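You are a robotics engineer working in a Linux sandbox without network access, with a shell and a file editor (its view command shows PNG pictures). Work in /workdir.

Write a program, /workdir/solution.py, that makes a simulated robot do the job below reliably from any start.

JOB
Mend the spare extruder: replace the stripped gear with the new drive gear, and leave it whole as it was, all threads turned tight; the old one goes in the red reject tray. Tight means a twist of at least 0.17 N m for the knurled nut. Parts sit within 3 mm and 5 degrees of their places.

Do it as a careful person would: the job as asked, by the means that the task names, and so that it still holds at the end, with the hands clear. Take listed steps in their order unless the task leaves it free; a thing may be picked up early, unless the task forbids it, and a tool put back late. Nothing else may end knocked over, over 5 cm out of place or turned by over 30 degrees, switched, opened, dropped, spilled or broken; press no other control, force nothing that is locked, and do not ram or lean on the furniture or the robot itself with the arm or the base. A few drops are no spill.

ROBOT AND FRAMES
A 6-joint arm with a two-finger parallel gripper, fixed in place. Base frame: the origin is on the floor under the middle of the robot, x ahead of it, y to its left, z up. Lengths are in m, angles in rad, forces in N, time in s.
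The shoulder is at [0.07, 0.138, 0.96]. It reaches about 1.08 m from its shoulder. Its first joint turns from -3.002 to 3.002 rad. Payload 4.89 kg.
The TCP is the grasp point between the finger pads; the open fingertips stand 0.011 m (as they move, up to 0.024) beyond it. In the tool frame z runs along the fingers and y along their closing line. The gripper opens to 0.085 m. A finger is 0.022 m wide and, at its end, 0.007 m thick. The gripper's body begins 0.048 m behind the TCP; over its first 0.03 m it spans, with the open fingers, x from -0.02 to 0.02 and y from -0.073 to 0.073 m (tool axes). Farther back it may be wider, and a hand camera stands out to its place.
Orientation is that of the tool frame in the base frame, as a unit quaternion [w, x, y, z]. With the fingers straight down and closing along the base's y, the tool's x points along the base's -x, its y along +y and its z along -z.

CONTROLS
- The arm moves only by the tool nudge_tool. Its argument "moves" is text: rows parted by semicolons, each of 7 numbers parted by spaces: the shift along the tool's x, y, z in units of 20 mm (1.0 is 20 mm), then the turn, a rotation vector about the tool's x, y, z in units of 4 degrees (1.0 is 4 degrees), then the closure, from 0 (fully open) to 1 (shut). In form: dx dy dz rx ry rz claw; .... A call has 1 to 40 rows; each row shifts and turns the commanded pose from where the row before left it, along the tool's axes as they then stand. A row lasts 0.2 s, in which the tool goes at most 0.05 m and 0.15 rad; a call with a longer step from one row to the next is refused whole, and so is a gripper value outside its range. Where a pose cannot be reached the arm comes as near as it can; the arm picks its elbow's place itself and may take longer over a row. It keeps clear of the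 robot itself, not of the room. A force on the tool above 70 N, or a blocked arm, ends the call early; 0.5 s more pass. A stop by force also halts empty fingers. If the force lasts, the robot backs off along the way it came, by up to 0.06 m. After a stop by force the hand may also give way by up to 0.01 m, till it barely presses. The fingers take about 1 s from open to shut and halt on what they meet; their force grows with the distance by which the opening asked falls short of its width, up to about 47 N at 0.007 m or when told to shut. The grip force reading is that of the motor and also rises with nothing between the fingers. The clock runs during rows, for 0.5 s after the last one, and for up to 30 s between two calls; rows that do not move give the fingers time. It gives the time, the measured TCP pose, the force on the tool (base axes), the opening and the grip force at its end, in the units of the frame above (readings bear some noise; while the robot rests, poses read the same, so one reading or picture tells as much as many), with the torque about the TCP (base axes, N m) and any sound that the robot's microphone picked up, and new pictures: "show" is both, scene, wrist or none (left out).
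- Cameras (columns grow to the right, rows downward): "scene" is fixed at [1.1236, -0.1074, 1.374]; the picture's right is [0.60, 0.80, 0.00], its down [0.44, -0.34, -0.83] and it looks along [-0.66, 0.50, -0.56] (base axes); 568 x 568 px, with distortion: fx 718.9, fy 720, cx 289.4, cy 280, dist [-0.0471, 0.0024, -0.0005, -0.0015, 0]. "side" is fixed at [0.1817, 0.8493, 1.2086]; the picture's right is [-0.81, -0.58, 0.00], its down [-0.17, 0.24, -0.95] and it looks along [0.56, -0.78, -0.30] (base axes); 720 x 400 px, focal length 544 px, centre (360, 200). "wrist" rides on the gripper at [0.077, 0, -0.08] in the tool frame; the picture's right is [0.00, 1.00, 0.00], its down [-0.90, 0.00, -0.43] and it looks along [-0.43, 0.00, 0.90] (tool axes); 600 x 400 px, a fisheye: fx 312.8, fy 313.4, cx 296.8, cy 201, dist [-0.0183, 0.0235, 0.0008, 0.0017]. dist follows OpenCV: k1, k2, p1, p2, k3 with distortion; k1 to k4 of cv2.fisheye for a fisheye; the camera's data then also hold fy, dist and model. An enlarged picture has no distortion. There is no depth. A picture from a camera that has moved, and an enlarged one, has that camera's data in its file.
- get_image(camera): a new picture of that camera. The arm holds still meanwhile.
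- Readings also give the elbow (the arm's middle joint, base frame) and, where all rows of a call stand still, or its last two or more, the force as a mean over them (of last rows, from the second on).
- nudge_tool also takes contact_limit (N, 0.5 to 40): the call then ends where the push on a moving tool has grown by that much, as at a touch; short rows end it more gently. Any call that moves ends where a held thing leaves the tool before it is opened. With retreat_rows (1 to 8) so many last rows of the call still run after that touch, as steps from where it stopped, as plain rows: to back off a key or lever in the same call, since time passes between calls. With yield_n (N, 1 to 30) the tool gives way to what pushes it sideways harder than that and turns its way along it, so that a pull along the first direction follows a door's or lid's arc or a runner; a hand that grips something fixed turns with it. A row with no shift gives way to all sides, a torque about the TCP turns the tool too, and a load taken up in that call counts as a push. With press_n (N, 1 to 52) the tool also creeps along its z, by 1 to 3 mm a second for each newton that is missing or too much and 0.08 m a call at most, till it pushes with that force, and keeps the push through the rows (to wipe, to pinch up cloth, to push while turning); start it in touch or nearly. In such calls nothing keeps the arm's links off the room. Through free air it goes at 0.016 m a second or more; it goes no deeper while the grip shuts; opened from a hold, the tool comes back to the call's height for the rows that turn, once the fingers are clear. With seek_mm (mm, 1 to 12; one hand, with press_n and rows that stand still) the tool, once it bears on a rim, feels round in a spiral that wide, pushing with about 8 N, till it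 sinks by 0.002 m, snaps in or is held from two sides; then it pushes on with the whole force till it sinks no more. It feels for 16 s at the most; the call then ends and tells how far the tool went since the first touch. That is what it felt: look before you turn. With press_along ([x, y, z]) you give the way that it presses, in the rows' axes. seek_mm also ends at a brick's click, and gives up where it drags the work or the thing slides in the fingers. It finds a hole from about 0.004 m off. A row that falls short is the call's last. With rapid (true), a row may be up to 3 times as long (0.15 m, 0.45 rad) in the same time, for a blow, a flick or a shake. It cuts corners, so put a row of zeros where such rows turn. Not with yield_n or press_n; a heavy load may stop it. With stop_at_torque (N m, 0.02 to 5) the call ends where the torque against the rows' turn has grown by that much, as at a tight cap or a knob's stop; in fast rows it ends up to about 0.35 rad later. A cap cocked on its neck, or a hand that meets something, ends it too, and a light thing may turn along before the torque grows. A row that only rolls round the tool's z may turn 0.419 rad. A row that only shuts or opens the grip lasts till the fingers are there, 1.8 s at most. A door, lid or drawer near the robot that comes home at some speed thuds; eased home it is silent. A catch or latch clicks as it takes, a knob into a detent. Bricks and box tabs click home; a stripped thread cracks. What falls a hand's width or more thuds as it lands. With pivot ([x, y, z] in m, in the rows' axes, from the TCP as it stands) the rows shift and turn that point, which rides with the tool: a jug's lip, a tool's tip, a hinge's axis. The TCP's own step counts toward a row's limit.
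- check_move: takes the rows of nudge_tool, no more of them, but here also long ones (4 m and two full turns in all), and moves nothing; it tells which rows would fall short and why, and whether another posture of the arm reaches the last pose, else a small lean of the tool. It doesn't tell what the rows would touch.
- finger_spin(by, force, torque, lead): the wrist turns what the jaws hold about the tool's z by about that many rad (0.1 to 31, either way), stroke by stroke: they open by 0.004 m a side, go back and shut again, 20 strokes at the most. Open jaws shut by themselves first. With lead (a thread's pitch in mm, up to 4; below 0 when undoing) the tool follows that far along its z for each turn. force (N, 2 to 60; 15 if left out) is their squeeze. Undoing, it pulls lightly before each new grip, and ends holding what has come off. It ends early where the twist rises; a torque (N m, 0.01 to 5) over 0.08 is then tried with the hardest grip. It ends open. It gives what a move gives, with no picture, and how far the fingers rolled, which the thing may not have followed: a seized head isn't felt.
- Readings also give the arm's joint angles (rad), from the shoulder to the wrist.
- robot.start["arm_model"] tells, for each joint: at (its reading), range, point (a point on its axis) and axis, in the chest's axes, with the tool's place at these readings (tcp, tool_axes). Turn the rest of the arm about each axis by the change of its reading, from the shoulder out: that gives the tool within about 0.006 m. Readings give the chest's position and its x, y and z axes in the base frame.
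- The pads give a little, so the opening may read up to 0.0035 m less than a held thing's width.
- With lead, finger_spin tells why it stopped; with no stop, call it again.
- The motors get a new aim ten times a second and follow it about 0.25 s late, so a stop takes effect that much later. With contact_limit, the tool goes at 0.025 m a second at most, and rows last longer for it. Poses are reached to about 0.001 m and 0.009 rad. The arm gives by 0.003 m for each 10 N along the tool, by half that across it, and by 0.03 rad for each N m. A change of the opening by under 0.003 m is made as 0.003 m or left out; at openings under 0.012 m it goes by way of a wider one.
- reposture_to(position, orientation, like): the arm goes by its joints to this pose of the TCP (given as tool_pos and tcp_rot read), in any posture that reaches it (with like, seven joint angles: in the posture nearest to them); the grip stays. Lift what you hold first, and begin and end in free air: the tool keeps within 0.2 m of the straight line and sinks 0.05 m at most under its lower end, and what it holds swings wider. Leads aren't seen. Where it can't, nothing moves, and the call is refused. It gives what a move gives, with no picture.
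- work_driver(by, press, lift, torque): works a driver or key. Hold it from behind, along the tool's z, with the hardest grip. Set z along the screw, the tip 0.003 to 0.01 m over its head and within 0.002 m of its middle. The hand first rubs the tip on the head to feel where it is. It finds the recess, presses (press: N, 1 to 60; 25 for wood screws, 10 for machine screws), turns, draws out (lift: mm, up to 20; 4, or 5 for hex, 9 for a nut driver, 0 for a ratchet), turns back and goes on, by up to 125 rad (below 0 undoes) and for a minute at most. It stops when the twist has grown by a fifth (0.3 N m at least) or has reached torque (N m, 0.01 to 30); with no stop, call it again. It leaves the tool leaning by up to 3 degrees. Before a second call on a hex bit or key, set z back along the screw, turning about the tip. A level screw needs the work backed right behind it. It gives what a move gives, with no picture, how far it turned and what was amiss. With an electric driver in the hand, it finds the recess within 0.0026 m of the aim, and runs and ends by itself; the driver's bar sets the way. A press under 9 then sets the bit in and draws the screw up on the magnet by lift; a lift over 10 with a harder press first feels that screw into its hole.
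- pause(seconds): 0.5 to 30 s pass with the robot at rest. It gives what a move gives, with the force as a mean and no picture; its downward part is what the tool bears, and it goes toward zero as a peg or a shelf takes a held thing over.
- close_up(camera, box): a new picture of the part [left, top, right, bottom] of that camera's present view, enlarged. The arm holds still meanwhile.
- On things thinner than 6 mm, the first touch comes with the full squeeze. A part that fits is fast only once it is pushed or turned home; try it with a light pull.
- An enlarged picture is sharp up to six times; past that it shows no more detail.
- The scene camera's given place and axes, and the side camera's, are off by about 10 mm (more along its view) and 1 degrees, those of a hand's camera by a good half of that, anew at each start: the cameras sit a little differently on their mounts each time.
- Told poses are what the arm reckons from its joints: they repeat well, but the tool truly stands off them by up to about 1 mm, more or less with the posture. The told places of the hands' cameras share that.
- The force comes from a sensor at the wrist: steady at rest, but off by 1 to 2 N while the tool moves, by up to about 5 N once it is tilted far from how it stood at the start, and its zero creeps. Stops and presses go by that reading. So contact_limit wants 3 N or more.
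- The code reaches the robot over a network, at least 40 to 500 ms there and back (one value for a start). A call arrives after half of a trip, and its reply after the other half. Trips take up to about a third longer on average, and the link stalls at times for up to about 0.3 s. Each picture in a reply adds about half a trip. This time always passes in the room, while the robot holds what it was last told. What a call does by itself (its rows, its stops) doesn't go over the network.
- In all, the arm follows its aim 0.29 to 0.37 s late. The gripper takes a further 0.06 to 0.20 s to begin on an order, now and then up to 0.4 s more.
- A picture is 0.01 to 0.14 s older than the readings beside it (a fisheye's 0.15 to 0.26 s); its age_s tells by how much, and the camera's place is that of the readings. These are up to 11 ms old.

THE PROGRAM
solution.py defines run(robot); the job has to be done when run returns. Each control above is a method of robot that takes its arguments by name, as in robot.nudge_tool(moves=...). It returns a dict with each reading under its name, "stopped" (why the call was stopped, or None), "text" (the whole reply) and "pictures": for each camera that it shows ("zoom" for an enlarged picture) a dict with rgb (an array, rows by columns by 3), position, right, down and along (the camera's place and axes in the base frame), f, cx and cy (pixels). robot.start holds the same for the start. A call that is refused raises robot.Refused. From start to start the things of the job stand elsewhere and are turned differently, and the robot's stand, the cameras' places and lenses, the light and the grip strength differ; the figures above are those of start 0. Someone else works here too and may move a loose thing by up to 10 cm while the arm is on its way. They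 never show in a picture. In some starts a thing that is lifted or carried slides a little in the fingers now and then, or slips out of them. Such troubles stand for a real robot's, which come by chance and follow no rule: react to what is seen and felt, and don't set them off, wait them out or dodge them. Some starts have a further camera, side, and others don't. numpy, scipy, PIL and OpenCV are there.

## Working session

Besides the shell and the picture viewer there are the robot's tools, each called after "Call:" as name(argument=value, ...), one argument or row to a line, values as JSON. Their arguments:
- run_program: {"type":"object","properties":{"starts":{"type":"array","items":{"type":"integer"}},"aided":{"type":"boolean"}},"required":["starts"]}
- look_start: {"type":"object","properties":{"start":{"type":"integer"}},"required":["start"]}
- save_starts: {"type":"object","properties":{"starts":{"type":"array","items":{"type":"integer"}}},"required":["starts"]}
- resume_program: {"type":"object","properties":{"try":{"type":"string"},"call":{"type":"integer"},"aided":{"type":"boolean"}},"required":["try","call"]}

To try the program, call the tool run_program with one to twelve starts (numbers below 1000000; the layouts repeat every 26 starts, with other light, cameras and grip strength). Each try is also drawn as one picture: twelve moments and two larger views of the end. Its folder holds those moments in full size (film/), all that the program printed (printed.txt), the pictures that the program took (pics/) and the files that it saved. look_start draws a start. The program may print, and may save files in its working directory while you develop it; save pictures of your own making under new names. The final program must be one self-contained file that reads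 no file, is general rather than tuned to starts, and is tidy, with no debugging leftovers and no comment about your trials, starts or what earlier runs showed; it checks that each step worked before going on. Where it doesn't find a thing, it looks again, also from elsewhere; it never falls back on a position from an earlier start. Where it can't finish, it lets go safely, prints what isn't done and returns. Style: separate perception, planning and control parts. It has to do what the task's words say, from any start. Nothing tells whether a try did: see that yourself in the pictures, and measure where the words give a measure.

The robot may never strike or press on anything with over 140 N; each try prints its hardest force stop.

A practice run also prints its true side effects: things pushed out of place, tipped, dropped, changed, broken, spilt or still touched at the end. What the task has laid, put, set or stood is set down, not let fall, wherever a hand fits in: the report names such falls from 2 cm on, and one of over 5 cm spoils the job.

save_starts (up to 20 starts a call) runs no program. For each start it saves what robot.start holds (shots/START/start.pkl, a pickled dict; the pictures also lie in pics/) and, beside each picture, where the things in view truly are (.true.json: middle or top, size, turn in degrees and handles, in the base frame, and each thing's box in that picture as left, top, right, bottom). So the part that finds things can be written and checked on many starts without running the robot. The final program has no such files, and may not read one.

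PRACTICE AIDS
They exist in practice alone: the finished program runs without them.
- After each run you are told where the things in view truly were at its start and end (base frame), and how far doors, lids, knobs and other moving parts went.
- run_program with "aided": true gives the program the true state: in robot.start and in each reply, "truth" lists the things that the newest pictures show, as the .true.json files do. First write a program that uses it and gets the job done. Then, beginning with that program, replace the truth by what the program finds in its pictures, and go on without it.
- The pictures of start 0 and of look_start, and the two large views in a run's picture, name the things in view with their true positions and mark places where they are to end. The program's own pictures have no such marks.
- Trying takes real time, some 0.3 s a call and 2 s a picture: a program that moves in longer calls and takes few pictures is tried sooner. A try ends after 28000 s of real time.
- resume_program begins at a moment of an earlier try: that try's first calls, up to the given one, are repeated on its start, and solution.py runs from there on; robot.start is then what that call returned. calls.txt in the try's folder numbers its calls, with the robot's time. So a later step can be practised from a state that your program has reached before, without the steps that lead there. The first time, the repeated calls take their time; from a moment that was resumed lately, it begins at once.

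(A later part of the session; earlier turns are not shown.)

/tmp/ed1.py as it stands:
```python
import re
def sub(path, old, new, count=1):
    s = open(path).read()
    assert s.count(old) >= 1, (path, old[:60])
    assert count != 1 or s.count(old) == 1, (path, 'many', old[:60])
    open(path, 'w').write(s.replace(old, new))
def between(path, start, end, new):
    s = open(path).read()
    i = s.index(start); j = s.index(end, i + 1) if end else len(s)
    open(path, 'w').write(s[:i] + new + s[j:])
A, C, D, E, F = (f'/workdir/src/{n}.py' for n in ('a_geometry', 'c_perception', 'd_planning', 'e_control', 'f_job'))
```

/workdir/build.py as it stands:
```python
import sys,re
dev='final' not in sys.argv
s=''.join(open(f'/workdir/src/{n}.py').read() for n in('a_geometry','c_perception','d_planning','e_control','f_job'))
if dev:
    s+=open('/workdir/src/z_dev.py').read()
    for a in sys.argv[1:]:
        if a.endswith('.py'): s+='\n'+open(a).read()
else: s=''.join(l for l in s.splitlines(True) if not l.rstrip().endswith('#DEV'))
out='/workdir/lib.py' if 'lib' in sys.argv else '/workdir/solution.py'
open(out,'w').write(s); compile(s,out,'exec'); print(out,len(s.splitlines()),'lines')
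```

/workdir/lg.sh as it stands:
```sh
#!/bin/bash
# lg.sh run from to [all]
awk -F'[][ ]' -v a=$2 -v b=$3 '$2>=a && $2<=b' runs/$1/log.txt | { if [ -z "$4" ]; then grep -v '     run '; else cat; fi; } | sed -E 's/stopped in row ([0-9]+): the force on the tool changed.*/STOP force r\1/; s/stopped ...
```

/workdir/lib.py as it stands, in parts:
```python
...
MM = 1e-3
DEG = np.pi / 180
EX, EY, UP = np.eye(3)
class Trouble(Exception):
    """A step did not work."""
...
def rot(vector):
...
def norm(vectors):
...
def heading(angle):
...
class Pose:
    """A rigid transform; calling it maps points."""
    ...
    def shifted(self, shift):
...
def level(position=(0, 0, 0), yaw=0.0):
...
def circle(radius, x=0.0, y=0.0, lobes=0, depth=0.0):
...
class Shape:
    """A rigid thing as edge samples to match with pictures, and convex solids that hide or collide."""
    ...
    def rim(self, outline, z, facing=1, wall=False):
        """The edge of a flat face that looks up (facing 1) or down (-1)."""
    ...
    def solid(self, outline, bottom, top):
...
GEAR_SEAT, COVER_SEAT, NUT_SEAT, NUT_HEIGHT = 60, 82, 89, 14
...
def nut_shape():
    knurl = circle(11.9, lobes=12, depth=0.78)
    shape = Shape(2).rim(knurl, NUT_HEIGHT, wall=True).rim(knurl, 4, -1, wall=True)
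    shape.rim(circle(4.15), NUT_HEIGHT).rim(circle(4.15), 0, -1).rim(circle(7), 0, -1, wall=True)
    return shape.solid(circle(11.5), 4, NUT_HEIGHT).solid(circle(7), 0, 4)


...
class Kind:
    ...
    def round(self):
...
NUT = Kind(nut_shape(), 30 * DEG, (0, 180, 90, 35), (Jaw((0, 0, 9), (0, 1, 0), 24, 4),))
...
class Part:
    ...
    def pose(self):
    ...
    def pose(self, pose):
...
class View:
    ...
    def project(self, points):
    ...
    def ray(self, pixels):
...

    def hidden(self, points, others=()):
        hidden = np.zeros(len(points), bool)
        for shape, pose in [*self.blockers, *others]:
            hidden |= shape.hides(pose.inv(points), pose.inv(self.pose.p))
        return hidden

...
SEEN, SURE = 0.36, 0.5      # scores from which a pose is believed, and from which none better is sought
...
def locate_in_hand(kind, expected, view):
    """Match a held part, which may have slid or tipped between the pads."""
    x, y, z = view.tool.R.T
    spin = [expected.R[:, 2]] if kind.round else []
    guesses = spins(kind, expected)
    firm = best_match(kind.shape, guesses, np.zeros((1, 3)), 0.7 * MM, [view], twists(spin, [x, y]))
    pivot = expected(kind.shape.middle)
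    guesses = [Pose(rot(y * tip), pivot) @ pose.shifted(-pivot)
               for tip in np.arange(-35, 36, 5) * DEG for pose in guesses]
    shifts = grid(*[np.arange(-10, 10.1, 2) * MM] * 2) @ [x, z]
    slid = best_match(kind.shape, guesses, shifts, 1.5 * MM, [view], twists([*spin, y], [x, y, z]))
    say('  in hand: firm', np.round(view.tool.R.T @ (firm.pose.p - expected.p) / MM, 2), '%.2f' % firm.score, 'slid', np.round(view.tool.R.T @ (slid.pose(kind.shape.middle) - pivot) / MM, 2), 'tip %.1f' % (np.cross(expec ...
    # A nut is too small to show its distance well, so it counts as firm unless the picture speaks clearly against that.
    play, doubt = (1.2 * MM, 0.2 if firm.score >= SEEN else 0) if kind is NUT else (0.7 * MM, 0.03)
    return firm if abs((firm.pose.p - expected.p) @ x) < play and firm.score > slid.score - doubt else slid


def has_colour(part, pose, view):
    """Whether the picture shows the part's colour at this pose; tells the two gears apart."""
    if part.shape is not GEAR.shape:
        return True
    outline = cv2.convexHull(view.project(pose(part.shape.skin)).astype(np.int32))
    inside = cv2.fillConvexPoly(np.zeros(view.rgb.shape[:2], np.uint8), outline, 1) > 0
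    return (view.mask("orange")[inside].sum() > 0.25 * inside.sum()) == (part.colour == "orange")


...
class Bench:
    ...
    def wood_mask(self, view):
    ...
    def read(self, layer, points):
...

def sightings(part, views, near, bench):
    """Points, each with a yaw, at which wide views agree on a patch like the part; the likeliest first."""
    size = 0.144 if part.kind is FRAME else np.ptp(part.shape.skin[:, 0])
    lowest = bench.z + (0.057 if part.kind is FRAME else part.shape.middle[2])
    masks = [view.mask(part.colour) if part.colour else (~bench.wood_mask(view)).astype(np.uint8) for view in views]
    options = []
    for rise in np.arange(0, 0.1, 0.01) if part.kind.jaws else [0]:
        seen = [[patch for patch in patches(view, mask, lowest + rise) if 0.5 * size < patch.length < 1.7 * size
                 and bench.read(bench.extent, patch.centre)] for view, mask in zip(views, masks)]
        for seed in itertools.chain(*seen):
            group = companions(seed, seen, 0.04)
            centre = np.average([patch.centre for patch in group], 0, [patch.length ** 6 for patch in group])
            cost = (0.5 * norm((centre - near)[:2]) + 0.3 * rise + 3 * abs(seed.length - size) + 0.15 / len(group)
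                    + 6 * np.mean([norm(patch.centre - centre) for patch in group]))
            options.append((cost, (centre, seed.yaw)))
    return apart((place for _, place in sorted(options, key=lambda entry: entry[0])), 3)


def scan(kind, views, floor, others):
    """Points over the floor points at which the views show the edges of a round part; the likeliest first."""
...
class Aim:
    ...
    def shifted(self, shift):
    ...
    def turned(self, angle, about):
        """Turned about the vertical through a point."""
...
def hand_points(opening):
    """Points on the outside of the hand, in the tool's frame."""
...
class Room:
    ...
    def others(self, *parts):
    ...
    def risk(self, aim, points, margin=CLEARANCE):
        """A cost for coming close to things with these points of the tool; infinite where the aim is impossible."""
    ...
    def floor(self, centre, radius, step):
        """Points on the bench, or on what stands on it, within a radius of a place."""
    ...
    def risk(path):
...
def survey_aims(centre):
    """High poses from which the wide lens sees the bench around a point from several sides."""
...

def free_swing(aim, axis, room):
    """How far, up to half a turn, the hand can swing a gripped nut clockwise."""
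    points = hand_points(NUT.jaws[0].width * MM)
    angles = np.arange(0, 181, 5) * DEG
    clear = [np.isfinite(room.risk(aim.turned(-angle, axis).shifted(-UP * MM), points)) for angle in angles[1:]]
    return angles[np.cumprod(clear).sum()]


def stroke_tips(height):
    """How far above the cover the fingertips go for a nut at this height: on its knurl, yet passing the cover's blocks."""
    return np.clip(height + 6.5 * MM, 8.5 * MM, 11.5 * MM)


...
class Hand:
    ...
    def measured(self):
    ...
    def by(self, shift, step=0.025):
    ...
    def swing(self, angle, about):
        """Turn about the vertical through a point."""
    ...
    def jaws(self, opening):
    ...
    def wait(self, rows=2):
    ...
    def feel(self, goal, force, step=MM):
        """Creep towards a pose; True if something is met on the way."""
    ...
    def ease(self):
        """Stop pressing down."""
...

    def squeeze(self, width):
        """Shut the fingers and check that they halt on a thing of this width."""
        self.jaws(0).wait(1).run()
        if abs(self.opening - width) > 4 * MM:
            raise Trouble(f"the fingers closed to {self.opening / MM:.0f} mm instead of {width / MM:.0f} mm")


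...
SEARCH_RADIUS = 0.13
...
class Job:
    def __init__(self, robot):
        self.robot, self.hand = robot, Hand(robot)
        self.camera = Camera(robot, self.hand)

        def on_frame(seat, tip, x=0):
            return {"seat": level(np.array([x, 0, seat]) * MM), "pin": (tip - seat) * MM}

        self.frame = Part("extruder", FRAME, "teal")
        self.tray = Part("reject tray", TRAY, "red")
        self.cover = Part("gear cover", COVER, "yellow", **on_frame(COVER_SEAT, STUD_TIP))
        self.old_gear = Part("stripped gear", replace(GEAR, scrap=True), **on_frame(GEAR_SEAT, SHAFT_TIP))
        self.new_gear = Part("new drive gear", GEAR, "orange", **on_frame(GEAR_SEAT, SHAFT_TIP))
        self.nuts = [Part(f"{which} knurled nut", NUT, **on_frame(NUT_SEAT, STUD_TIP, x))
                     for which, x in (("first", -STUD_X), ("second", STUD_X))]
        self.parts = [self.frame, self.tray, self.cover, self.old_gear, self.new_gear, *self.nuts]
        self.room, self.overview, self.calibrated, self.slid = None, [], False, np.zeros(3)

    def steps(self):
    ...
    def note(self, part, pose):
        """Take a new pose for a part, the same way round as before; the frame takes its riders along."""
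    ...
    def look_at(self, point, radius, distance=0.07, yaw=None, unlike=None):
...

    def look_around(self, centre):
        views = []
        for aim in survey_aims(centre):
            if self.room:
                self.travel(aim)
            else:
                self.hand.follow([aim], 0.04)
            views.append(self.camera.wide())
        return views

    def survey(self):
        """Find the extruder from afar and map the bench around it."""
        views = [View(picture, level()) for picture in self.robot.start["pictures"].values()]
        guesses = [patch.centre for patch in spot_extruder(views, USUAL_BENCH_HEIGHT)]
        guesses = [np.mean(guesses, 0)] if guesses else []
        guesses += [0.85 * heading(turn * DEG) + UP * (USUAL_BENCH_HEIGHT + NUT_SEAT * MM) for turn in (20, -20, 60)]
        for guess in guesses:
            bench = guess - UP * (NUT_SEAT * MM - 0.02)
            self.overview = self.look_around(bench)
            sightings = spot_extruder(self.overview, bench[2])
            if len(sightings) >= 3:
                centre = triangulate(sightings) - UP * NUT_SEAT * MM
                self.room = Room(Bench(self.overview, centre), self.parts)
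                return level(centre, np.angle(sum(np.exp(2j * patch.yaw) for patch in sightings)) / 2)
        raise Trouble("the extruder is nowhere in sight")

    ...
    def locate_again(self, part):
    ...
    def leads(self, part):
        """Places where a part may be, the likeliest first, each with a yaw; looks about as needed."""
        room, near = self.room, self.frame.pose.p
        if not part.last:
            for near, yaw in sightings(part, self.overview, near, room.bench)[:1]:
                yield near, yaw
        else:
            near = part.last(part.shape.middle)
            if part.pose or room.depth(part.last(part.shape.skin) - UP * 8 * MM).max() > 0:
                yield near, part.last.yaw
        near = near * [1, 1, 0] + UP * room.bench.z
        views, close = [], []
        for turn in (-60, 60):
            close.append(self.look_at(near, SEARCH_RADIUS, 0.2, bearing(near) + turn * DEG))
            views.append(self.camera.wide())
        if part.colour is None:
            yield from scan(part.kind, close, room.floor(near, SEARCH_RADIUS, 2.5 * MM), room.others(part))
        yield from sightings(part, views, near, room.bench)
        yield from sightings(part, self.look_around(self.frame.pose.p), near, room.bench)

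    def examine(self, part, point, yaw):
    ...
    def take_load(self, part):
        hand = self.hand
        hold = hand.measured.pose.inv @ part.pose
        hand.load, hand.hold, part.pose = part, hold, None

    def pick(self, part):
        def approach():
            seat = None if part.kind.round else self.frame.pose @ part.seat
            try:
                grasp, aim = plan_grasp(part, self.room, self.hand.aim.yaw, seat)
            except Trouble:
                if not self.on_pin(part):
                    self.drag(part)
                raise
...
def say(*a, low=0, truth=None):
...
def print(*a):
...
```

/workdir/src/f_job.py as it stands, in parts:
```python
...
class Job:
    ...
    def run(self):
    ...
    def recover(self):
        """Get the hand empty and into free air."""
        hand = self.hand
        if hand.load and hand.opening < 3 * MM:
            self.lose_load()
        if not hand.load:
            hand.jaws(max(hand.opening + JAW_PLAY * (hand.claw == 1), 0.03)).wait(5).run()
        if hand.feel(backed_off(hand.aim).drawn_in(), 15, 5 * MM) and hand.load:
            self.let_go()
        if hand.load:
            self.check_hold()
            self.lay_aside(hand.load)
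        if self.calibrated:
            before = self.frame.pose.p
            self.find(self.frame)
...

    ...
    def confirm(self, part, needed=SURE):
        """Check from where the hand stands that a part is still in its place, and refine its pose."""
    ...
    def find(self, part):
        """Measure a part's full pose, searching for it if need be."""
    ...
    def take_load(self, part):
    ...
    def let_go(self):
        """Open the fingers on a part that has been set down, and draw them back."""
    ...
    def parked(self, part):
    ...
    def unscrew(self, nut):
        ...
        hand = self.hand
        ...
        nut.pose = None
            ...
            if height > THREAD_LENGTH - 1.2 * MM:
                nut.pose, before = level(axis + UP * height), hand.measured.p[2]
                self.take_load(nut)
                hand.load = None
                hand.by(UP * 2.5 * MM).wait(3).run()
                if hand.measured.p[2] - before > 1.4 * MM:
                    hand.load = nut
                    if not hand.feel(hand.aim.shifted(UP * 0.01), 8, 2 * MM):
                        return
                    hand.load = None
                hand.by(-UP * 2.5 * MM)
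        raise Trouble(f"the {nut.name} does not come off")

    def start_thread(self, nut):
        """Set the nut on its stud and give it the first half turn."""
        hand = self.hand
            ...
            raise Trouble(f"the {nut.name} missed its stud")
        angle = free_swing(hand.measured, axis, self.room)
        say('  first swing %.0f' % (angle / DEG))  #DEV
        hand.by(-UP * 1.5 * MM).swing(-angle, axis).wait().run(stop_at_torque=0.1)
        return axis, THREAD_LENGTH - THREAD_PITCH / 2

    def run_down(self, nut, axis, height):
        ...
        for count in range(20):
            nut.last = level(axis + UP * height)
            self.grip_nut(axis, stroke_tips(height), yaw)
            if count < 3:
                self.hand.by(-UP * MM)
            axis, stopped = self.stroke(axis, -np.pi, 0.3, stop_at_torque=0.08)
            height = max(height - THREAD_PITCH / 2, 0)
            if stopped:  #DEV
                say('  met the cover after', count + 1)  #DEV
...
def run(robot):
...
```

```bash
cd /workdir; cat > /tmp/e9.py <<'E'
exec(open('/tmp/ed1.py').read())
sub(A,'''    knurl = circle(11.9, lobes=12, depth=0.78)
    shape = Shape(2).rim(knurl, NUT_HEIGHT, wall=True).rim(knurl, 4, -1, wall=True)
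    shape.rim(circle(4.15), NUT_HEIGHT).rim(circle(4.15), 0, -1).rim(circle(7), 0, -1, wall=True)
    return shape.solid(circle(11.5), 4, NUT_HEIGHT).solid(circle(7), 0, 4)''',
'''    top, knurl = (circle(radius, lobes=12, depth=0.8) for radius in (11.57, 12))
    shape = Shape(2).rim(top, NUT_HEIGHT, wall=True).rim(knurl, 4.4, -1, wall=True)
    shape.rim(circle(4.3), NUT_HEIGHT).rim(circle(4.3), 0, -1).rim(circle(7), 0, -1, wall=True)
    return shape.solid(circle(11.4), 4.3, NUT_HEIGHT).solid(circle(7), 0, 4.3)''')
sub(C,'(1.2 * MM, 0.2 if firm.score >= SEEN else 0)','(1.2 * MM, 0.12)')
between(D,'def free_swing','def stroke_tips','''def half_turn(aim, axis, room):
    """How far to swing a gripped nut back, and then clockwise, to turn it on by half a turn or as near as may be."""
    points, angles = hand_points(NUT.jaws[0].width * MM), np.arange(0, 181, 5) * DEG

    def free(way):
        risks = [room.risk(aim.turned(way * angle, axis).shifted(UP * MM), points) for angle in angles[1:]]
        return angles[np.cumprod(np.isfinite(risks)).sum()]

    back = min(free(1), np.pi - free(-1))
    return back, back + free(-1)


''')
sub(F,'''                self.let_go()
                if not (part.pose.tilt < 5 * DEG and self.confirm(part)):
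                    self.find(part)
                return
''','''                self.let_go()
                part.pose = part.pose.shifted(UP * (self.room.bench.z - part.pose.p[2]) * (part.pose.tilt < 5 * DEG))
                if not (self.parked(part) and self.confirm(part)):
                    self.find(part)
                return
''')
sub(F,'''                nut.pose, before = level(axis + UP * height), hand.measured.p[2]
                self.take_load(nut)
                hand.load = None
                hand.by(UP * 2.5 * MM).wait(3).run()
                if hand.measured.p[2] - before > 1.4 * MM:
                    hand.load = nut
                    if not hand.feel(hand.aim.shifted(UP * 0.01), 8, 2 * MM):
                        return
                    hand.load = None
                hand.by(-UP * 2.5 * MM)
''','''                nut.last = level(axis + UP * height)
                hold = hand.measured.pose.inv @ nut.last
                if hand.lifts():
                    hand.load, hand.hold = nut, hold
                    if not hand.feel(hand.aim.shifted(UP * 0.01), 8, 2 * MM):
                        return
''')
sub(F,'''        """Set the nut on its stud and give it the first half turn."""''','''        """Set the nut on its stud and give it the first half turn, after which it has to hold against a light pull."""''')
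sub(F,'''        angle = free_swing(hand.measured, axis, self.room)
        say('  first swing %.0f' % (angle / DEG))  #DEV
        hand.by(-UP * 1.5 * MM).swing(-angle, axis).wait().run(stop_at_torque=0.1)
''','''        back, forth = half_turn(hand.measured, axis, self.room)
        say('  first swing %.0f %.0f' % (back / DEG, forth / DEG))  #DEV
        hand.swing(back, axis).run()
        hand.by(-UP * 1.5 * MM).swing(-forth, axis).wait().run(stop_at_torque=0.1)
        if hand.lifts():
            raise Trouble(f"the {nut.name} did not take the thread")
''')
sub(E,'''    def squeeze(self, width):''','''    def lifts(self):
        """Whether a light pull lifts what the fingers hold; if not, the pull is eased again."""
        before = self.measured.p[2]
        self.ease().by(UP * 2.5 * MM).wait(3).run()
        say('  pull: rose %.1f' % ((self.measured.p[2] - before) / MM), self.reading['ft_force'])  #DEV
        if self.measured.p[2] - before > 1.4 * MM:
            return True
        self.by(-UP * 2.5 * MM)
        return False

    def squeeze(self, width):''')
E
python3 /tmp/e9.py; grep -n "free_swing\|take_load" src/*.py; sed -n '/def unscrew/,/def start_thread/p' src/f_job.py
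```

```text
src/f_job.py:329:    def take_load(self, part):
src/f_job.py:354:            self.take_load(part)
    def unscrew(self, nut):
        """Turn a nut till a light pull lifts it, and take it off the stud."""
        hand = self.hand
        axis, height, yaw = self.over_nut(nut, -165 * DEG, -15 * DEG)
        nut.pose = None
        for _ in range(20):
            self.grip_nut(axis, stroke_tips(height), yaw)
            axis, _ = self.stroke(axis, np.pi, 0.41)
            height = min(height + THREAD_PITCH / 2, THREAD_LENGTH)
            if height > THREAD_LENGTH - 1.2 * MM:
                nut.last = level(axis + UP * height)
                hold = hand.measured.pose.inv @ nut.last
                if hand.lifts():
                    hand.load, hand.hold = nut, hold
                    if not hand.feel(hand.aim.shifted(UP * 0.01), 8, 2 * MM):
                        return
        raise Trouble(f"the {nut.name} does not come off")

    def start_thread(self, nut):
```

```bash
cd /workdir; cat > /tmp/e10.py <<'E'
exec(open('/tmp/ed1.py').read())
sub(F,'''                part.pose = part.pose.shifted(UP * (self.room.bench.z - part.pose.p[2]) * (part.pose.tilt < 5 * DEG))
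''','''                if part.pose.tilt < 5 * DEG and height < 4 * MM:
                    part.pose = level([*part.pose.p[:2], self.room.bench.z], part.pose.yaw)
''')
between(F,'    def take_load','    def pick','')
sub(F,'''            self.take_load(part)
            hand.hold = hand.hold.shifted(EY * (grasp.hold.p - hand.hold.p))
''','''            hold = hand.measured.pose.inv @ part.pose
            hand.load, hand.hold, part.pose = part, hold.shifted(EY * (grasp.hold.p - hold.p)), None
''')
sub(C,'''    def hidden(self, points, others=()):''','''    def covered(self, shape, pose):
        """The pixels inside a thing's outline."""
        outline = cv2.convexHull(self.project(pose(shape.skin)).astype(np.int32))
        return cv2.fillConvexPoly(np.zeros(self.rgb.shape[:2], np.uint8), outline, 1) > 0

    def changed(self, earlier):
        """The pixels that differ from those of an earlier picture from about the same place."""
        pixels = np.dstack(np.meshgrid(*map(np.arange, self.size)))
        pixels = earlier.project(self.pose.p + 0.4 * self.ray(pixels)).astype(np.float32)
        difference = self.lab - cv2.remap(earlier.lab, pixels, None, cv2.INTER_LINEAR)
        return ndimage.binary_opening(norm(cv2.GaussianBlur(difference, (0, 0), 1.2)) > 8, iterations=2)

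    def hidden(self, points, others=()):''')
sub(C,'''    outline = cv2.convexHull(view.project(pose(part.shape.skin)).astype(np.int32))
    inside = cv2.fillConvexPoly(np.zeros(view.rgb.shape[:2], np.uint8), outline, 1) > 0
''','''    inside = view.covered(part.shape, pose)
''')
sub(C,'''def sightings(part, views, near, bench):
    """Points, each with a yaw, at which wide views agree on a patch like the part; the likeliest first."""
''','''def telltale(part, view, earlier, bench, others):
    """The pixels that may show a part: those of its colour, or for bare metal those that have changed or are not wood."""
    if part.colour:
        return view.mask(part.colour)
    mask = view.changed(earlier) if earlier else ~bench.wood_mask(view)
    for shape, pose in others:
        if shape is part.shape:
            mask &= ~ndimage.binary_dilation(view.covered(shape, pose), iterations=6)
    return mask.astype(np.uint8)


def sightings(part, views, near, bench, others=(), earlier=()):
    """Points, each with a yaw, at which wide views agree on a patch like the part; the likeliest first."""
''')
sub(C,'''    masks = [view.mask(part.colour) if part.colour else (~bench.wood_mask(view)).astype(np.uint8) for view in views]
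''','''    masks = [telltale(part, view, before, bench, others) for view, before in itertools.zip_longest(views, earlier)]
''')
sub(F,'''    def look_around(self, centre):
        views = []
        for aim in survey_aims(centre):''','''    def look_around(self):
        views = []
        for aim in self.stations:''')
sub(F,'''            self.overview = self.look_around(bench)
''','''            self.stations = survey_aims(bench)
            self.overview = self.look_around()
''')
sub(F,'''        self.room, self.overview, self.calibrated, self.slid = None, [], False, np.zeros(3)
''','''        self.room, self.stations, self.overview = None, [], []
        self.calibrated, self.slid = False, np.zeros(3)
''')
sub(F,'''        if part.colour is None:
            yield from scan(part.kind, close, room.floor(near, SEARCH_RADIUS, 2.5 * MM), room.others(part))
        yield from sightings(part, views, near, room.bench)
        yield from sightings(part, self.look_around(self.frame.pose.p), near, room.bench)
''','''        if part.colour is None:
            yield from scan(part.kind, close, room.floor(near, SEARCH_RADIUS, 2.5 * MM), room.others(part))
        yield from sightings(part, views, near, room.bench, room.others(part))
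        yield from sightings(part, self.look_around(), near, room.bench, room.others(part), self.overview)
''')
E
python3 /tmp/e10.py; cat > x_moved.py <<'E'
TRIES = 3
_steps = Job.steps
def _shift(self, part, rng):
    d = heading(rng.uniform(0, 2 * np.pi)) * rng.uniform(0.03, 0.1)
    say('  CORRUPT', part.name, np.round(d / MM)); print('corrupt', part.name, np.round(d / MM))
    self._was = part.pose
    self.note(part, Pose(rot(UP * rng.uniform(-0.4, 0.4)) @ part.pose.R, part.pose.p + d))
def _check(self, part):
    t0 = self.hand.reading['time_s']
    self.look_at(part.middle, part.shape.radius) if part is not self.frame else None
    self.locate_again(part)
    print('  found', part.name, np.round((part.pose.p - self._was.p) / MM, 1), 'in %.0f s' % (self.hand.reading['time_s'] - t0))
def steps(self):
    S = _steps(self)[:7]; rng = np.random.default_rng(int(self.robot.start['pictures']['wrist']['rgb'].sum()))
    for part in (*self.nuts, self.cover, self.new_gear, self.tray, *self.nuts, self.new_gear):
        S += [('corrupt', _shift, self, part, rng), ('refind ' + part.name, _check, self, part)]
    return S
Job.steps = steps
E
python3 build.py x_moved.py
```

```text
/workdir/solution.py 2224 lines
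```

Call:
run_program(
  starts=[116,117,118,119],
  aided=true,
)

```text
start 116: the program ran to its end; ended at 736 s after 376 calls; force stops 0; side effects: none; picture: runs/036_start116/film.png
truly, at the start (base frame, m): spare extruder middle [0.917, 0.149, 0.868], turned -43.0 degrees; motor pinion middle [0.893, 0.175, 0.889], turned -25.0 degrees; new drive gear middle [0.834, 0.281, 0.83], turned 18.0 degrees; gear cover middle [0.92, 0.151, 0.91], turned -43.0 degrees; knurled nut middle [0.876, 0.192, 0.916], turned -43.0 degrees; knurled nut middle [0.964, 0.11, 0.916], turned -43.0 degrees; stripped gear middle [0.92, 0.151, 0.89], turned -43.0 degrees; red reject tray top [0.675, 0.357, 0.824], turned -45.0 degrees
truly, at the end (base frame, m): spare extruder middle [0.881, 0.148, 0.868], turned -42.0 degrees; motor pinion middle [0.857, 0.174, 0.889], turned -24.0 degrees; new drive gear middle [0.834, 0.281, 0.83], turned 18.0 degrees; gear cover middle [0.889, 0.33, 0.828], turned -45.0 degrees; knurled nut middle [0.76, 0.28, 0.827], turned -41.0 degrees; knurled nut middle [0.959, 0.03, 0.827], turned -72.0 degrees; stripped gear middle [0.884, 0.15, 0.89], turned -42.0 degrees; red reject tray top [0.675, 0.357, 0.824], turned -45.0 degrees; red reject tray middle [0.675, 0.357, 0.832], turned -45.0 degrees; parts board middle [0.774, 0.456, 0.829], turned -45.0 degrees; printer plug middle [1.038, 0.459, 0.867], turned -45.0 degrees; dryer plug middle [0.957, 0.54, 0.867], turned -45.0 degrees; spray bottle trigger middle [0.773, 0.631, 1.0], turned to -0.0 degrees (shut 0.0, open 20.0); lamp plug middle [1.119, 0.377, 0.867], turned -45.0 degrees; alcohol spray bottle middle [0.799, 0.615, 0.932], turned -31.0 degrees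; lamp head middle [1.205, 0.131, 0.977], turned to -0.0 degrees (shut 0.0, open 60.0)
truly, parts that move: lamp head turns from 0 (shut) to 60 (open) degrees: -0 at the start, -0 to -0 on the way, -0 at the end; spray bottle trigger turns from 0 (shut) to 20 (open) degrees: -0 at the start, -0 to -0 on the way, -0 at the end; lamp neck turns from 0 (shut) to 50 (open) degrees: -0.1 at the start, -0.1 to -0.1 on the way, -0.1 at the end; lamp switch turns from -12 (shut) to 12 (open) degrees: -12 at the start, -12 to -12 on the way, -12 at the end
[176] corrupt first knurled nut [29.  7.  0.]
[202]   found first knurled nut [1.2 0.4 0.7] in 41 s
[202] corrupt second knurled nut [72. 22.  0.]
[226]   found second knurled nut [ 0.1 -0.2  1.5] in 42 s
[226] corrupt gear cover [-81. -14.   0.]
[252]   found gear cover [0.9 0.1 0.1] in 46 s
[252] corrupt new drive gear [83. 20.  0.]
[273]   found new drive gear [ 0.  -0.2  0.1] in 34 s
[273] corrupt reject tray [-52.   5.   0.]
[297]   found reject tray [ 0.1 -0.   0. ] in 33 s
[297] corrupt first knurled nut [-70. -42.   0.]
[322]   found first knurled nut [-0.3 -0.4  0.4] in 38 s
[322] corrupt second knurled nut [-64.  42.   0.]
[348]   found second knurled nut [ 0.8  0.3 -0.6] in 46 s
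[348] corrupt new drive gear [ 74. -20.   0.]
[371]   found new drive gear [ 0.2  0.  -0.9] in 39 s
[376] The extruder is mended.

start 117: the program ran to its end; ended at 1237 s after 606 calls; force stops 0; side effects: none; picture: runs/036_start117/film.png
truly, at the start (base frame, m): spare extruder middle [0.796, 0.16, 0.868], turned -48.0 degrees; motor pinion middle [0.774, 0.189, 0.889], turned -30.0 degrees; new drive gear middle [0.592, 0.306, 0.837], turned 77.0 degrees; gear cover middle [0.798, 0.163, 0.91], turned -48.0 degrees; knurled nut middle [0.758, 0.207, 0.916], turned -48.0 degrees; knurled nut middle [0.839, 0.118, 0.916], turned -48.0 degrees; stripped gear middle [0.798, 0.163, 0.89], turned -48.0 degrees; red reject tray top [0.851, 0.326, 0.824], turned 112.0 degrees; parts board middle [0.596, 0.396, 0.829], turned -47.0 degrees; red reject tray middle [0.851, 0.326, 0.832], turned 112.0 degrees
truly, at the end (base frame, m): spare extruder middle [0.796, 0.16, 0.868], turned -48.0 degrees; motor pinion middle [0.774, 0.189, 0.889], turned -30.0 degrees; new drive gear middle [0.592, 0.306, 0.837], turned 77.0 degrees; gear cover middle [0.757, 0.512, 0.828], turned 158.0 degrees; knurled nut middle [0.9, 0.22, 0.827], turned -46.0 degrees; knurled nut middle [0.931, 0.05, 0.827], turned -87.0 degrees; stripped gear middle [0.798, 0.163, 0.89], turned -48.0 degrees; red reject tray top [0.853, 0.325, 0.824], turned 111.0 degrees; parts board middle [0.596, 0.396, 0.829], turned -47.0 degrees; spray bottle trigger middle [0.702, 0.631, 1.0], turned to -0.0 degrees (shut 0.0, open 20.0); red reject tray middle [0.853, 0.325, 0.832], turned 111.0 degrees; alcohol spray bottle middle [0.728, 0.615, 0.932], turned -31.0 degrees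; dryer plug middle [0.886, 0.54, 0.867], turned -45.0 degrees
truly, parts that move: lamp head turns from 0 (shut) to 60 (open) degrees: -0 at the start, -0 to -0 on the way, -0 at the end; spray bottle trigger turns from 0 (shut) to 20 (open) degrees: -0 at the start, -0 to -0 on the way, -0 at the end; lamp neck turns from 0 (shut) to 50 (open) degrees: -0.1 at the start, -0.1 to -0.1 on the way, -0.1 at the end; lamp switch turns from -12 (shut) to 12 (open) degrees: -12 at the start, -12 to -12 on the way, -12 at the end
[147] While trying to take off the gear cover: stopped in row 10: the held thing left the tool; the commanded pose is now the measured one
[294] While trying to take off the gear cover: the gear cover does not stay upright on the bench
[393] corrupt first knurled nut [-18. -33.   0.]
[425]   found first knurled nut [0.3 0.2 0.7] in 62 s
[425] corrupt second knurled nut [-77. -21.   0.]
[448]   found second knurled nut [0.2 0.  0.2] in 44 s
[448] corrupt gear cover [-74. -10.   0.]
[473]   found gear cover [ 0.1 -0.2 -0. ] in 52 s
[473] corrupt new drive gear [-35. -39.   0.]
[496]   found new drive gear [-0.1  0.2  0.6] in 44 s
[496] corrupt reject tray [65. 74.  0.]
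[520]   found reject tray [ 1.7 -0.5  0. ] in 39 s
[520] corrupt first knurled nut [-21. -29.   0.]
[555]   found first knurled nut [-0.1 -0.3 -0.6] in 66 s
[555] corrupt second knurled nut [-74.  -8.   0.]
[579]   found second knurled nut [-0.  -0.1  0.1] in 46 s
[579] corrupt new drive gear [ 55. -44.   0.]
[601]   found new drive gear [ 0.2 -0.  -0.2] in 43 s
[606] The extruder is mended.

start 118: the program ran to its end; ended at 723 s after 361 calls; force stops 0; side effects: none; picture: runs/036_start118/film.png
truly, at the start (base frame, m): spare extruder middle [0.869, 0.146, 0.868], turned -22.0 degrees; motor pinion middle [0.837, 0.163, 0.889], turned -4.0 degrees; new drive gear middle [0.926, 0.303, 0.83], turned 155.0 degrees; gear cover middle [0.87, 0.15, 0.91], turned -22.0 degrees; knurled nut middle [0.814, 0.172, 0.916], turned -22.0 degrees; knurled nut middle [0.926, 0.128, 0.916], turned -22.0 degrees; stripped gear middle [0.87, 0.15, 0.89], turned -22.0 degrees; red reject tray top [0.689, 0.254, 0.824], turned -47.0 degrees; red reject tray middle [0.689, 0.254, 0.832], turned -47.0 degrees; parts board middle [0.739, 0.421, 0.829], turned -45.0 degrees; spray bottle trigger middle [0.737, 0.596, 1.0], turned to -0.0 degrees (shut 0.0, open 20.0); alcohol spray bottle middle [0.764, 0.58, 0.932], turned -31.0 degrees
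truly, at the end (base frame, m): spare extruder middle [0.869, 0.146, 0.868], turned -22.0 degrees; motor pinion middle [0.837, 0.163, 0.889], turned -4.0 degrees; new drive gear middle [0.926, 0.303, 0.83], turned 155.0 degrees; gear cover middle [0.832, 0.348, 0.828], turned -135.0 degrees; knurled nut middle [0.851, 0.277, 0.827], turned -16.0 degrees; knurled nut middle [0.922, 0.017, 0.827], turned -20.0 degrees; stripped gear middle [0.87, 0.15, 0.89], turned -22.0 degrees; red reject tray top [0.689, 0.254, 0.824], turned -47.0 degrees; red reject tray middle [0.689, 0.254, 0.832], turned -47.0 degrees; printer plug middle [1.003, 0.423, 0.867], turned -45.0 degrees; parts board middle [0.739, 0.421, 0.829], turned -45.0 degrees; dryer plug middle [0.921, 0.504, 0.867], turned -45.0 degrees; lamp plug middle [1.084, 0.342, 0.867], turned -45.0 degrees; spray bottle trigger middle [0.737, 0.596, 1.0], turned to -0.0 degrees (shut 0.0, open 20.0); alcohol spray bottle middle [0.764, 0.58, 0.932], turned -31.0 degrees; lamp head middle [1.169, 0.095, 0.977], turned to -0.0 degrees (shut 0.0, open 60.0)
truly, parts that move: spray bottle trigger turns from 0 (shut) to 20 (open) degrees: -0 at the start, -0 to -0 on the way, -0 at the end; lamp head turns from 0 (shut) to 60 (open) degrees: -0 at the start, -0 to -0 on the way, -0 at the end; lamp neck turns from 0 (shut) to 50 (open) degrees: -0.1 at the start, -0.1 to -0.1 on the way, -0.1 at the end; lamp switch turns from -12 (shut) to 12 (open) degrees: -12 at the start, -12 to -12 on the way, -12 at the end
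[152] corrupt first knurled nut [-42.  91.   0.]
[193]   found first knurled nut [ 0.4 -0.8  0.4] in 68 s
[193] corrupt second knurled nut [-88.   0.   0.]
[217]   found second knurled nut [0.7 0.1 0.1] in 40 s
[217] corrupt gear cover [-36. -78.   0.]
[243]   found gear cover [ 0.3 -0.1  0.1] in 47 s
[243] corrupt new drive gear [-43. -56.   0.]
[266]   found new drive gear [ 0.4  0.3 -0.2] in 39 s
[266] corrupt reject tray [63. 11.  0.]
[288]   found reject tray [-0.2 -0.   0. ] in 31 s
[288] corrupt first knurled nut [29. 55.  0.]
[311]   found first knurled nut [ 0.4  0.3 -0.1] in 37 s
[311] corrupt second knurled nut [-54. -26.   0.]
[334]   found second knurled nut [ 0.1 -0.1  0.3] in 40 s
[334] corrupt new drive gear [-21.  45.   0.]
[358]   found new drive gear [ 0.1  0.1 -0. ] in 41 s
[361] The extruder is mended.

start 119: the program ran to its end; ended at 768 s after 357 calls; force stops 0; side effects: none; picture: runs/036_start119/film.png
truly, at the start (base frame, m): spare extruder middle [0.855, 0.199, 0.868], turned -31.0 degrees; motor pinion middle [0.826, 0.22, 0.889], turned -13.0 degrees; new drive gear middle [0.821, 0.476, 0.835], turned -162.0 degrees; gear cover middle [0.857, 0.202, 0.91], turned -31.0 degrees; knurled nut middle [0.805, 0.232, 0.916], turned -31.0 degrees; knurled nut middle [0.909, 0.171, 0.916], turned -31.0 degrees; stripped gear middle [0.857, 0.202, 0.89], turned -31.0 degrees; red reject tray top [0.64, 0.322, 0.824], turned -45.0 degrees; red reject tray middle [0.64, 0.322, 0.832], turned -45.0 degrees; spray bottle trigger middle [0.737, 0.596, 1.0], turned to -0.0 degrees (shut 0.0, open 20.0); parts board middle [0.735, 0.432, 0.829], turned -28.0 degrees; alcohol spray bottle middle [0.764, 0.58,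 0.932], turned -31.0 degrees
truly, at the end (base frame, m): spare extruder middle [0.855, 0.199, 0.868], turned -31.0 degrees; motor pinion middle [0.826, 0.22, 0.889], turned -13.0 degrees; new drive gear middle [0.821, 0.476, 0.835], turned -162.0 degrees; gear cover middle [0.867, 0.33, 0.828], turned -15.0 degrees; knurled nut middle [0.746, 0.28, 0.827], turned -30.0 degrees; knurled nut middle [0.927, 0.06, 0.827], turned -30.0 degrees; stripped gear middle [0.857, 0.202, 0.89], turned -31.0 degrees; red reject tray top [0.64, 0.322, 0.824], turned -45.0 degrees; spray bottle trigger middle [0.737, 0.596, 1.0], turned to -0.0 degrees (shut 0.0, open 20.0); alcohol spray bottle middle [0.764, 0.58, 0.932], turned -31.0 degrees; parts board middle [0.735, 0.432, 0.829], turned -28.0 degrees; dryer plug middle [0.921, 0.504, 0.867], turned -45.0 degrees; failed print middle [0.94, 0.686, 1.11], turned 111.0 degrees; red reject tray middle [0.64, 0.322, 0.832], turned -45.0 degrees; printer plug middle [1.003, 0.423, 0.867], turned -45.0 degrees; sponge middle [0.672, 0.651, 0.836]
truly, parts that move: spray bottle trigger turns from 0 (shut) to 20 (open) degrees: -0 at the start, -0 to -0 on the way, -0 at the end; lamp head turns from 0 (shut) to 60 (open) degrees: -0 at the start, -0 to -0 on the way, -0 at the end; lamp neck turns from 0 (shut) to 50 (open) degrees: -0.1 at the start, -0.1 to -0.1 on the way, -0.1 at the end; lamp switch turns from -12 (shut) to 12 (open) degrees: -12 at the start, -12 to -12 on the way, -12 at the end
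[153] corrupt first knurled nut [-34.  -1.   0.]
[164]   found first knurled nut [-38.3   0.3  23.7] in 17 s
[164] corrupt second knurled nut [  7. -45.   0.]
[185]   found second knurled nut [0.6 0.  0.7] in 42 s
[185] corrupt gear cover [61. 75.  0.]
[209]   found gear cover [ 0.1  0.  -0. ] in 48 s
[209] corrupt new drive gear [42. 81.  0.]
[237]   found new drive gear [ 0.2  0.1 -0.2] in 61 s
[237] corrupt reject tray [80. 11.  0.]
[261]   found reject tray [-0.3 -0.3  0. ] in 37 s
[261] corrupt first knurled nut [-41. -15.   0.]
[306]   found first knurled nut [ 38.3  -0.5 -23.1] in 80 s
[306] corrupt second knurled nut [-28. -90.   0.]
[328]   found second knurled nut [-0.1 -0.1 -0.2] in 41 s
[328] corrupt new drive gear [ 41. -64.   0.]
[353]   found new drive gear [-0.3  0.  -0.3] in 48 s
[357] The extruder is mended.
```

```bash
cd /workdir; ./lg.sh 036_start119 153 165; echo; ./lg.sh 036_start117 140 393 | grep -v " roll " | grep -v "in hand" | cut -c1-170
```

```text
[153 384.2] confirm gear cover [-0.1 -0.4 0. ] 0.76 true-seen [ 0.1 0.1 -0. ] tilt 0 yaw -15.0
[153 384.2] == corrupt 
[153 384.2] CORRUPT first nut [-34. -1. 0.] 
[153 384.2] PRINT corrupt first nut [-34. -1. 0.] 
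[153 384.2] == refind first nut 
[159 393.3] confirm first nut [-0.9 5. 0. ] 0.08 true-seen [33.9 -4.3 0.3] tilt 0 yaw -30.0
[164 401.0] roll 0 tilt 25 0.12 -25 
[164 401.0] roll 180 tilt 157 0.06 -43 
[164 401.0] roll 90 tilt 85 0.25 9 
[164 401.0] roll 35 tilt 54 0.54 46 
[164 401.0] find first nut [0.713 0.279 0.827] [0.7082 0.2809 0.8434] tilt 53.6 0.54 true-seen [ 41.9 -4.8 -20.5] tilt 0 yaw -30.0
[164 401.0] PRINT found first nut [-38.3 0.3 23.7] in 17 s 
[164 401.0] == corrupt 
[164 401.0] CORRUPT second nut [ 7. -45. 0.] 
[164 401.0] PRINT corrupt second nut [ 7. -45. 0.] 
[164 401.0] == refind second nut 

[142 366.4] confirm gear cover [-0. -0.3 0. ] 0.74 true-seen [-1.3 0.5 0.2] tilt 0 yaw -48.0
[142 366.4] grasp gear cover w 0.028 cost 0.00 lean 0 yaw 132 
[146 373.6] hold gear cover 0.71 true-seen [-0.6 0.7 0.8] tilt 0 yaw -48.0
[147 377.2] PRINT While trying to take off the gear cover: stopped in row 10: the held thing left the tool; the commanded pose is now the measured one 
[155 392.7] find extruder [0.799 0.162 0.868] [0.7991 0.1616 0.8195] tilt 0.0 0.59 true-seen [-3.1 -1.6 0.4] tilt 0 yaw -48.0
[170 416.8] find gear cover [0.71 0.303 0.838] [0.7093 0.3025 0.8374] tilt 179.5 0.80 true-seen [-0.2 0.5 -1. ] tilt 180 yaw -112.0
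[174 425.2] confirm gear cover [-0.2 -0. 0. ] 0.81 true-seen [-0. 0.5 -1. ] tilt 180 yaw -112.0
[174 425.2] grasp gear cover w 0.028 cost 2.18 lean 0 yaw 68 
[178 431.9] hold gear cover 0.67 true-seen [0. 0.2 0.4] tilt 180 yaw -112.0
[182 439.3] hold gear cover 0.61 true-seen [0. 0.2 0.4] tilt 126 yaw -135.0
[183 442.6] laid gear cover height 5.7 
[185 444.0] hold gear cover 0.65 true-seen [0. 0.5 0.1] tilt 126 yaw -135.0
[189 453.1] hold gear cover 0.70 true-seen [-0.5 -0.4 0.6] tilt 125 yaw 165.0
[191 458.3] laid gear cover height 0.0 
[199 471.7] find gear cover [0.742 0.48 0.838] [0.7453 0.4907 0.8358] tilt 179.6 0.81 true-seen [-1.4 1.3 0.5] tilt 180 yaw 166.0
[203 480.2] confirm gear cover [-0. 0. 0.] 0.83 true-seen [-1.4 1.2 0.5] tilt 180 yaw 166.0
[203 480.2] grasp gear cover w 0.028 cost 2.18 lean 0 yaw -14 
[207 486.9] hold gear cover 0.78 true-seen [-0.5 0.6 -0. ] tilt 180 yaw 166.0
[210 491.6] hold gear cover 0.77 true-seen [ 0.1 -0. -0.2] tilt 125 yaw 165.0
[212 496.7] laid gear cover height 0.0 
[222 512.9] find gear cover [0.741 0.48 0.839] [0.7469 0.4938 0.8369] tilt 179.2 0.80 true-seen [-1. 0.1 -0.6] tilt 180 yaw 165.0
[227 523.0] confirm gear cover [-0.1 0. 0. ] 0.83 true-seen [-0.9 0. -0.6] tilt 180 yaw 165.0
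[227 523.0] grasp gear cover w 0.028 cost 2.18 lean 1 yaw -15 
[231 529.9] hold gear cover 0.79 true-seen [-0.7 0.1 -0.2] tilt 180 yaw 165.0
[235 536.1] hold gear cover 0.76 true-seen [ 0.3 -0.3 0.7] tilt 126 yaw 165.0
[237 541.3] laid gear cover height 0.0 
[246 556.2] find gear cover [0.741 0.48 0.838] [0.7461 0.4923 0.8369] tilt 179.8 0.81 true-seen [-1.2 0.7 -0.5] tilt 180 yaw 168.0
[250 564.6] confirm gear cover [-0.1 0.3 0. ] 0.85 true-seen [-1. 0.4 -0.5] tilt 180 yaw 168.0
[250 564.6] grasp gear cover w 0.028 cost 2.18 lean 0 yaw -12 
[254 571.2] hold gear cover 0.80 true-seen [ 0. 0.2 -0.2] tilt 180 yaw 168.0
[258 577.5] hold gear cover 0.76 true-seen [ 0.3 0.6 -0.1] tilt 125 yaw 166.0
[260 582.6] laid gear cover height 0.0 
[270 599.3] find gear cover [0.741 0.479 0.838] [0.7449 0.4905 0.8366] tilt 179.4 0.83 true-seen [-1. 0.4 -0.3] tilt 180 yaw 160.0
[275 609.1] confirm gear cover [-0.2 0.1 0. ] 0.85 true-seen [-0.8 0.4 -0.3] tilt 180 yaw 160.0
[275 609.1] grasp gear cover w 0.028 cost 2.18 lean 1 yaw -20 
[279 615.8] hold gear cover 0.79 true-seen [-0.4 0.4 -0.1] tilt 180 yaw 160.0
[283 622.4] hold gear cover 0.77 true-seen [ 0.2 -0.2 0. ] tilt 126 yaw 165.0
[285 627.6] laid gear cover height 0.0 
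[294 642.2] find gear cover [0.742 0.48 0.839] [0.7465 0.4924 0.8373] tilt 179.6 0.79 true-seen [-0.4 0.6 -1. ] tilt 180 yaw 161.0
[294 642.2] PRINT While trying to take off the gear cover: the gear cover does not stay upright on the bench 
[304 663.0] find extruder [0.799 0.162 0.868] [0.7991 0.1618 0.8195] tilt 0.0 0.59 true-seen [-3.1 -1.8 0.4] tilt 0 yaw -48.0
[309 673.0] confirm gear cover [-0.1 0.3 0. ] 0.83 true-seen [-0.3 0.3 -1. ] tilt 180 yaw 161.0
[309 673.0] grasp gear cover w 0.028 cost 2.18 lean 0 yaw -19 
[313 679.7] hold gear cover 0.76 true-seen [-0.5 0.1 -0.5] tilt 180 yaw 161.0
[316 684.7] hold gear cover 0.78 true-seen [0. 0.4 0.2] tilt 124 yaw 165.0
[320 693.0] laid gear cover height 0.0 
[328 706.9] find gear cover [0.751 0.479 0.841] [0.756 0.4902 0.8368] tilt 179.2 0.81 true-seen [-1.1 0.7 -0.4] tilt 180 yaw 165.0
[333 716.8] confirm gear cover [-0.2 0.2 0. ] 0.85 true-seen [-0.8 0.4 -0.4] tilt 180 yaw 165.0
[333 716.8] grasp gear cover w 0.028 cost 2.18 lean 1 yaw -16 
[337 723.9] hold gear cover 0.78 true-seen [-0.6 0.9 -0.6] tilt 180 yaw 165.0
[340 728.6] hold gear cover 0.77 true-seen [-0.2 -0.4 0.3] tilt 126 yaw 165.0
[342 733.8] laid gear cover height 0.0 
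[352 750.2] find gear cover [0.741 0.48 0.838] [0.7448 0.4918 0.8368] tilt 179.2 0.81 true-seen [-0.8 0.1 -0.5] tilt 180 yaw 165.0
[357 760.1] confirm gear cover [-0.4 -0. 0. ] 0.84 true-seen [-0.4 0.1 -0.5] tilt 180 yaw 165.0
[357 760.1] grasp gear cover w 0.028 cost 2.18 lean 1 yaw -15 
[361 766.7] hold gear cover 0.77 true-seen [-0.6 0.4 0.1] tilt 180 yaw 165.0
[365 773.2] hold gear cover 0.75 true-seen [ 0.6 0.6 -0.2] tilt 121 yaw 165.0
[367 778.3] laid gear cover height 0.0 
[376 793.6] find gear cover [0.751 0.479 0.841] [0.7402 0.4878 0.8307] tilt 162.4 0.28 true-seen [15.8 21.8 5.2] tilt 0 yaw 158.0
[393 830.9] find gear cover [0.759 0.51 0.828] [0.7582 0.5119 0.8194] tilt 0.4 0.73 true-seen [-1.1 0.2 0.2] tilt 0 yaw 158.0
[393 830.9] == corrupt 
[393 830.9] CORRUPT first nut [-18. -33. 0.] 
[393 830.9] PRINT corrupt first nut [-18. -33. 0.] 
[393 830.9] == refind first nut 
```

View /workdir/runs/036_start119/fit164.jpg

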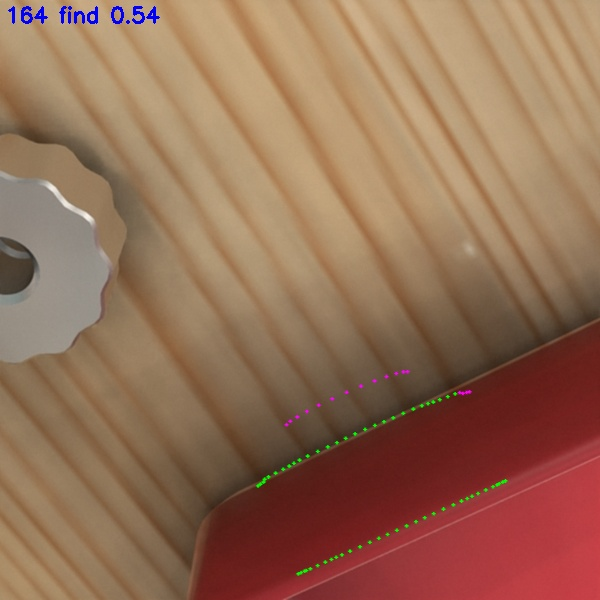

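```bash
cd /workdir; grep -h -B4 -E "find (first|second) kn" runs/036_*/log.txt | grep -E "roll|find" | sed -E 's/^\[[0-9]+ [^]]*\] +//; s/knurled nut //; s/\[[^]]*\] \[[^]]*\]//; s/ +/ /g' | awk '/^roll/{if($5>b||b==""){b=$5;e=$6}; next} {print $0, "ev", e; b=""}' | cut -c1-120 | sort -k5,5n | awk '{print $4,$5,$7,$8,$9,$10,$NF}' | column -c 200
```

```text
bash: column: command not found
```

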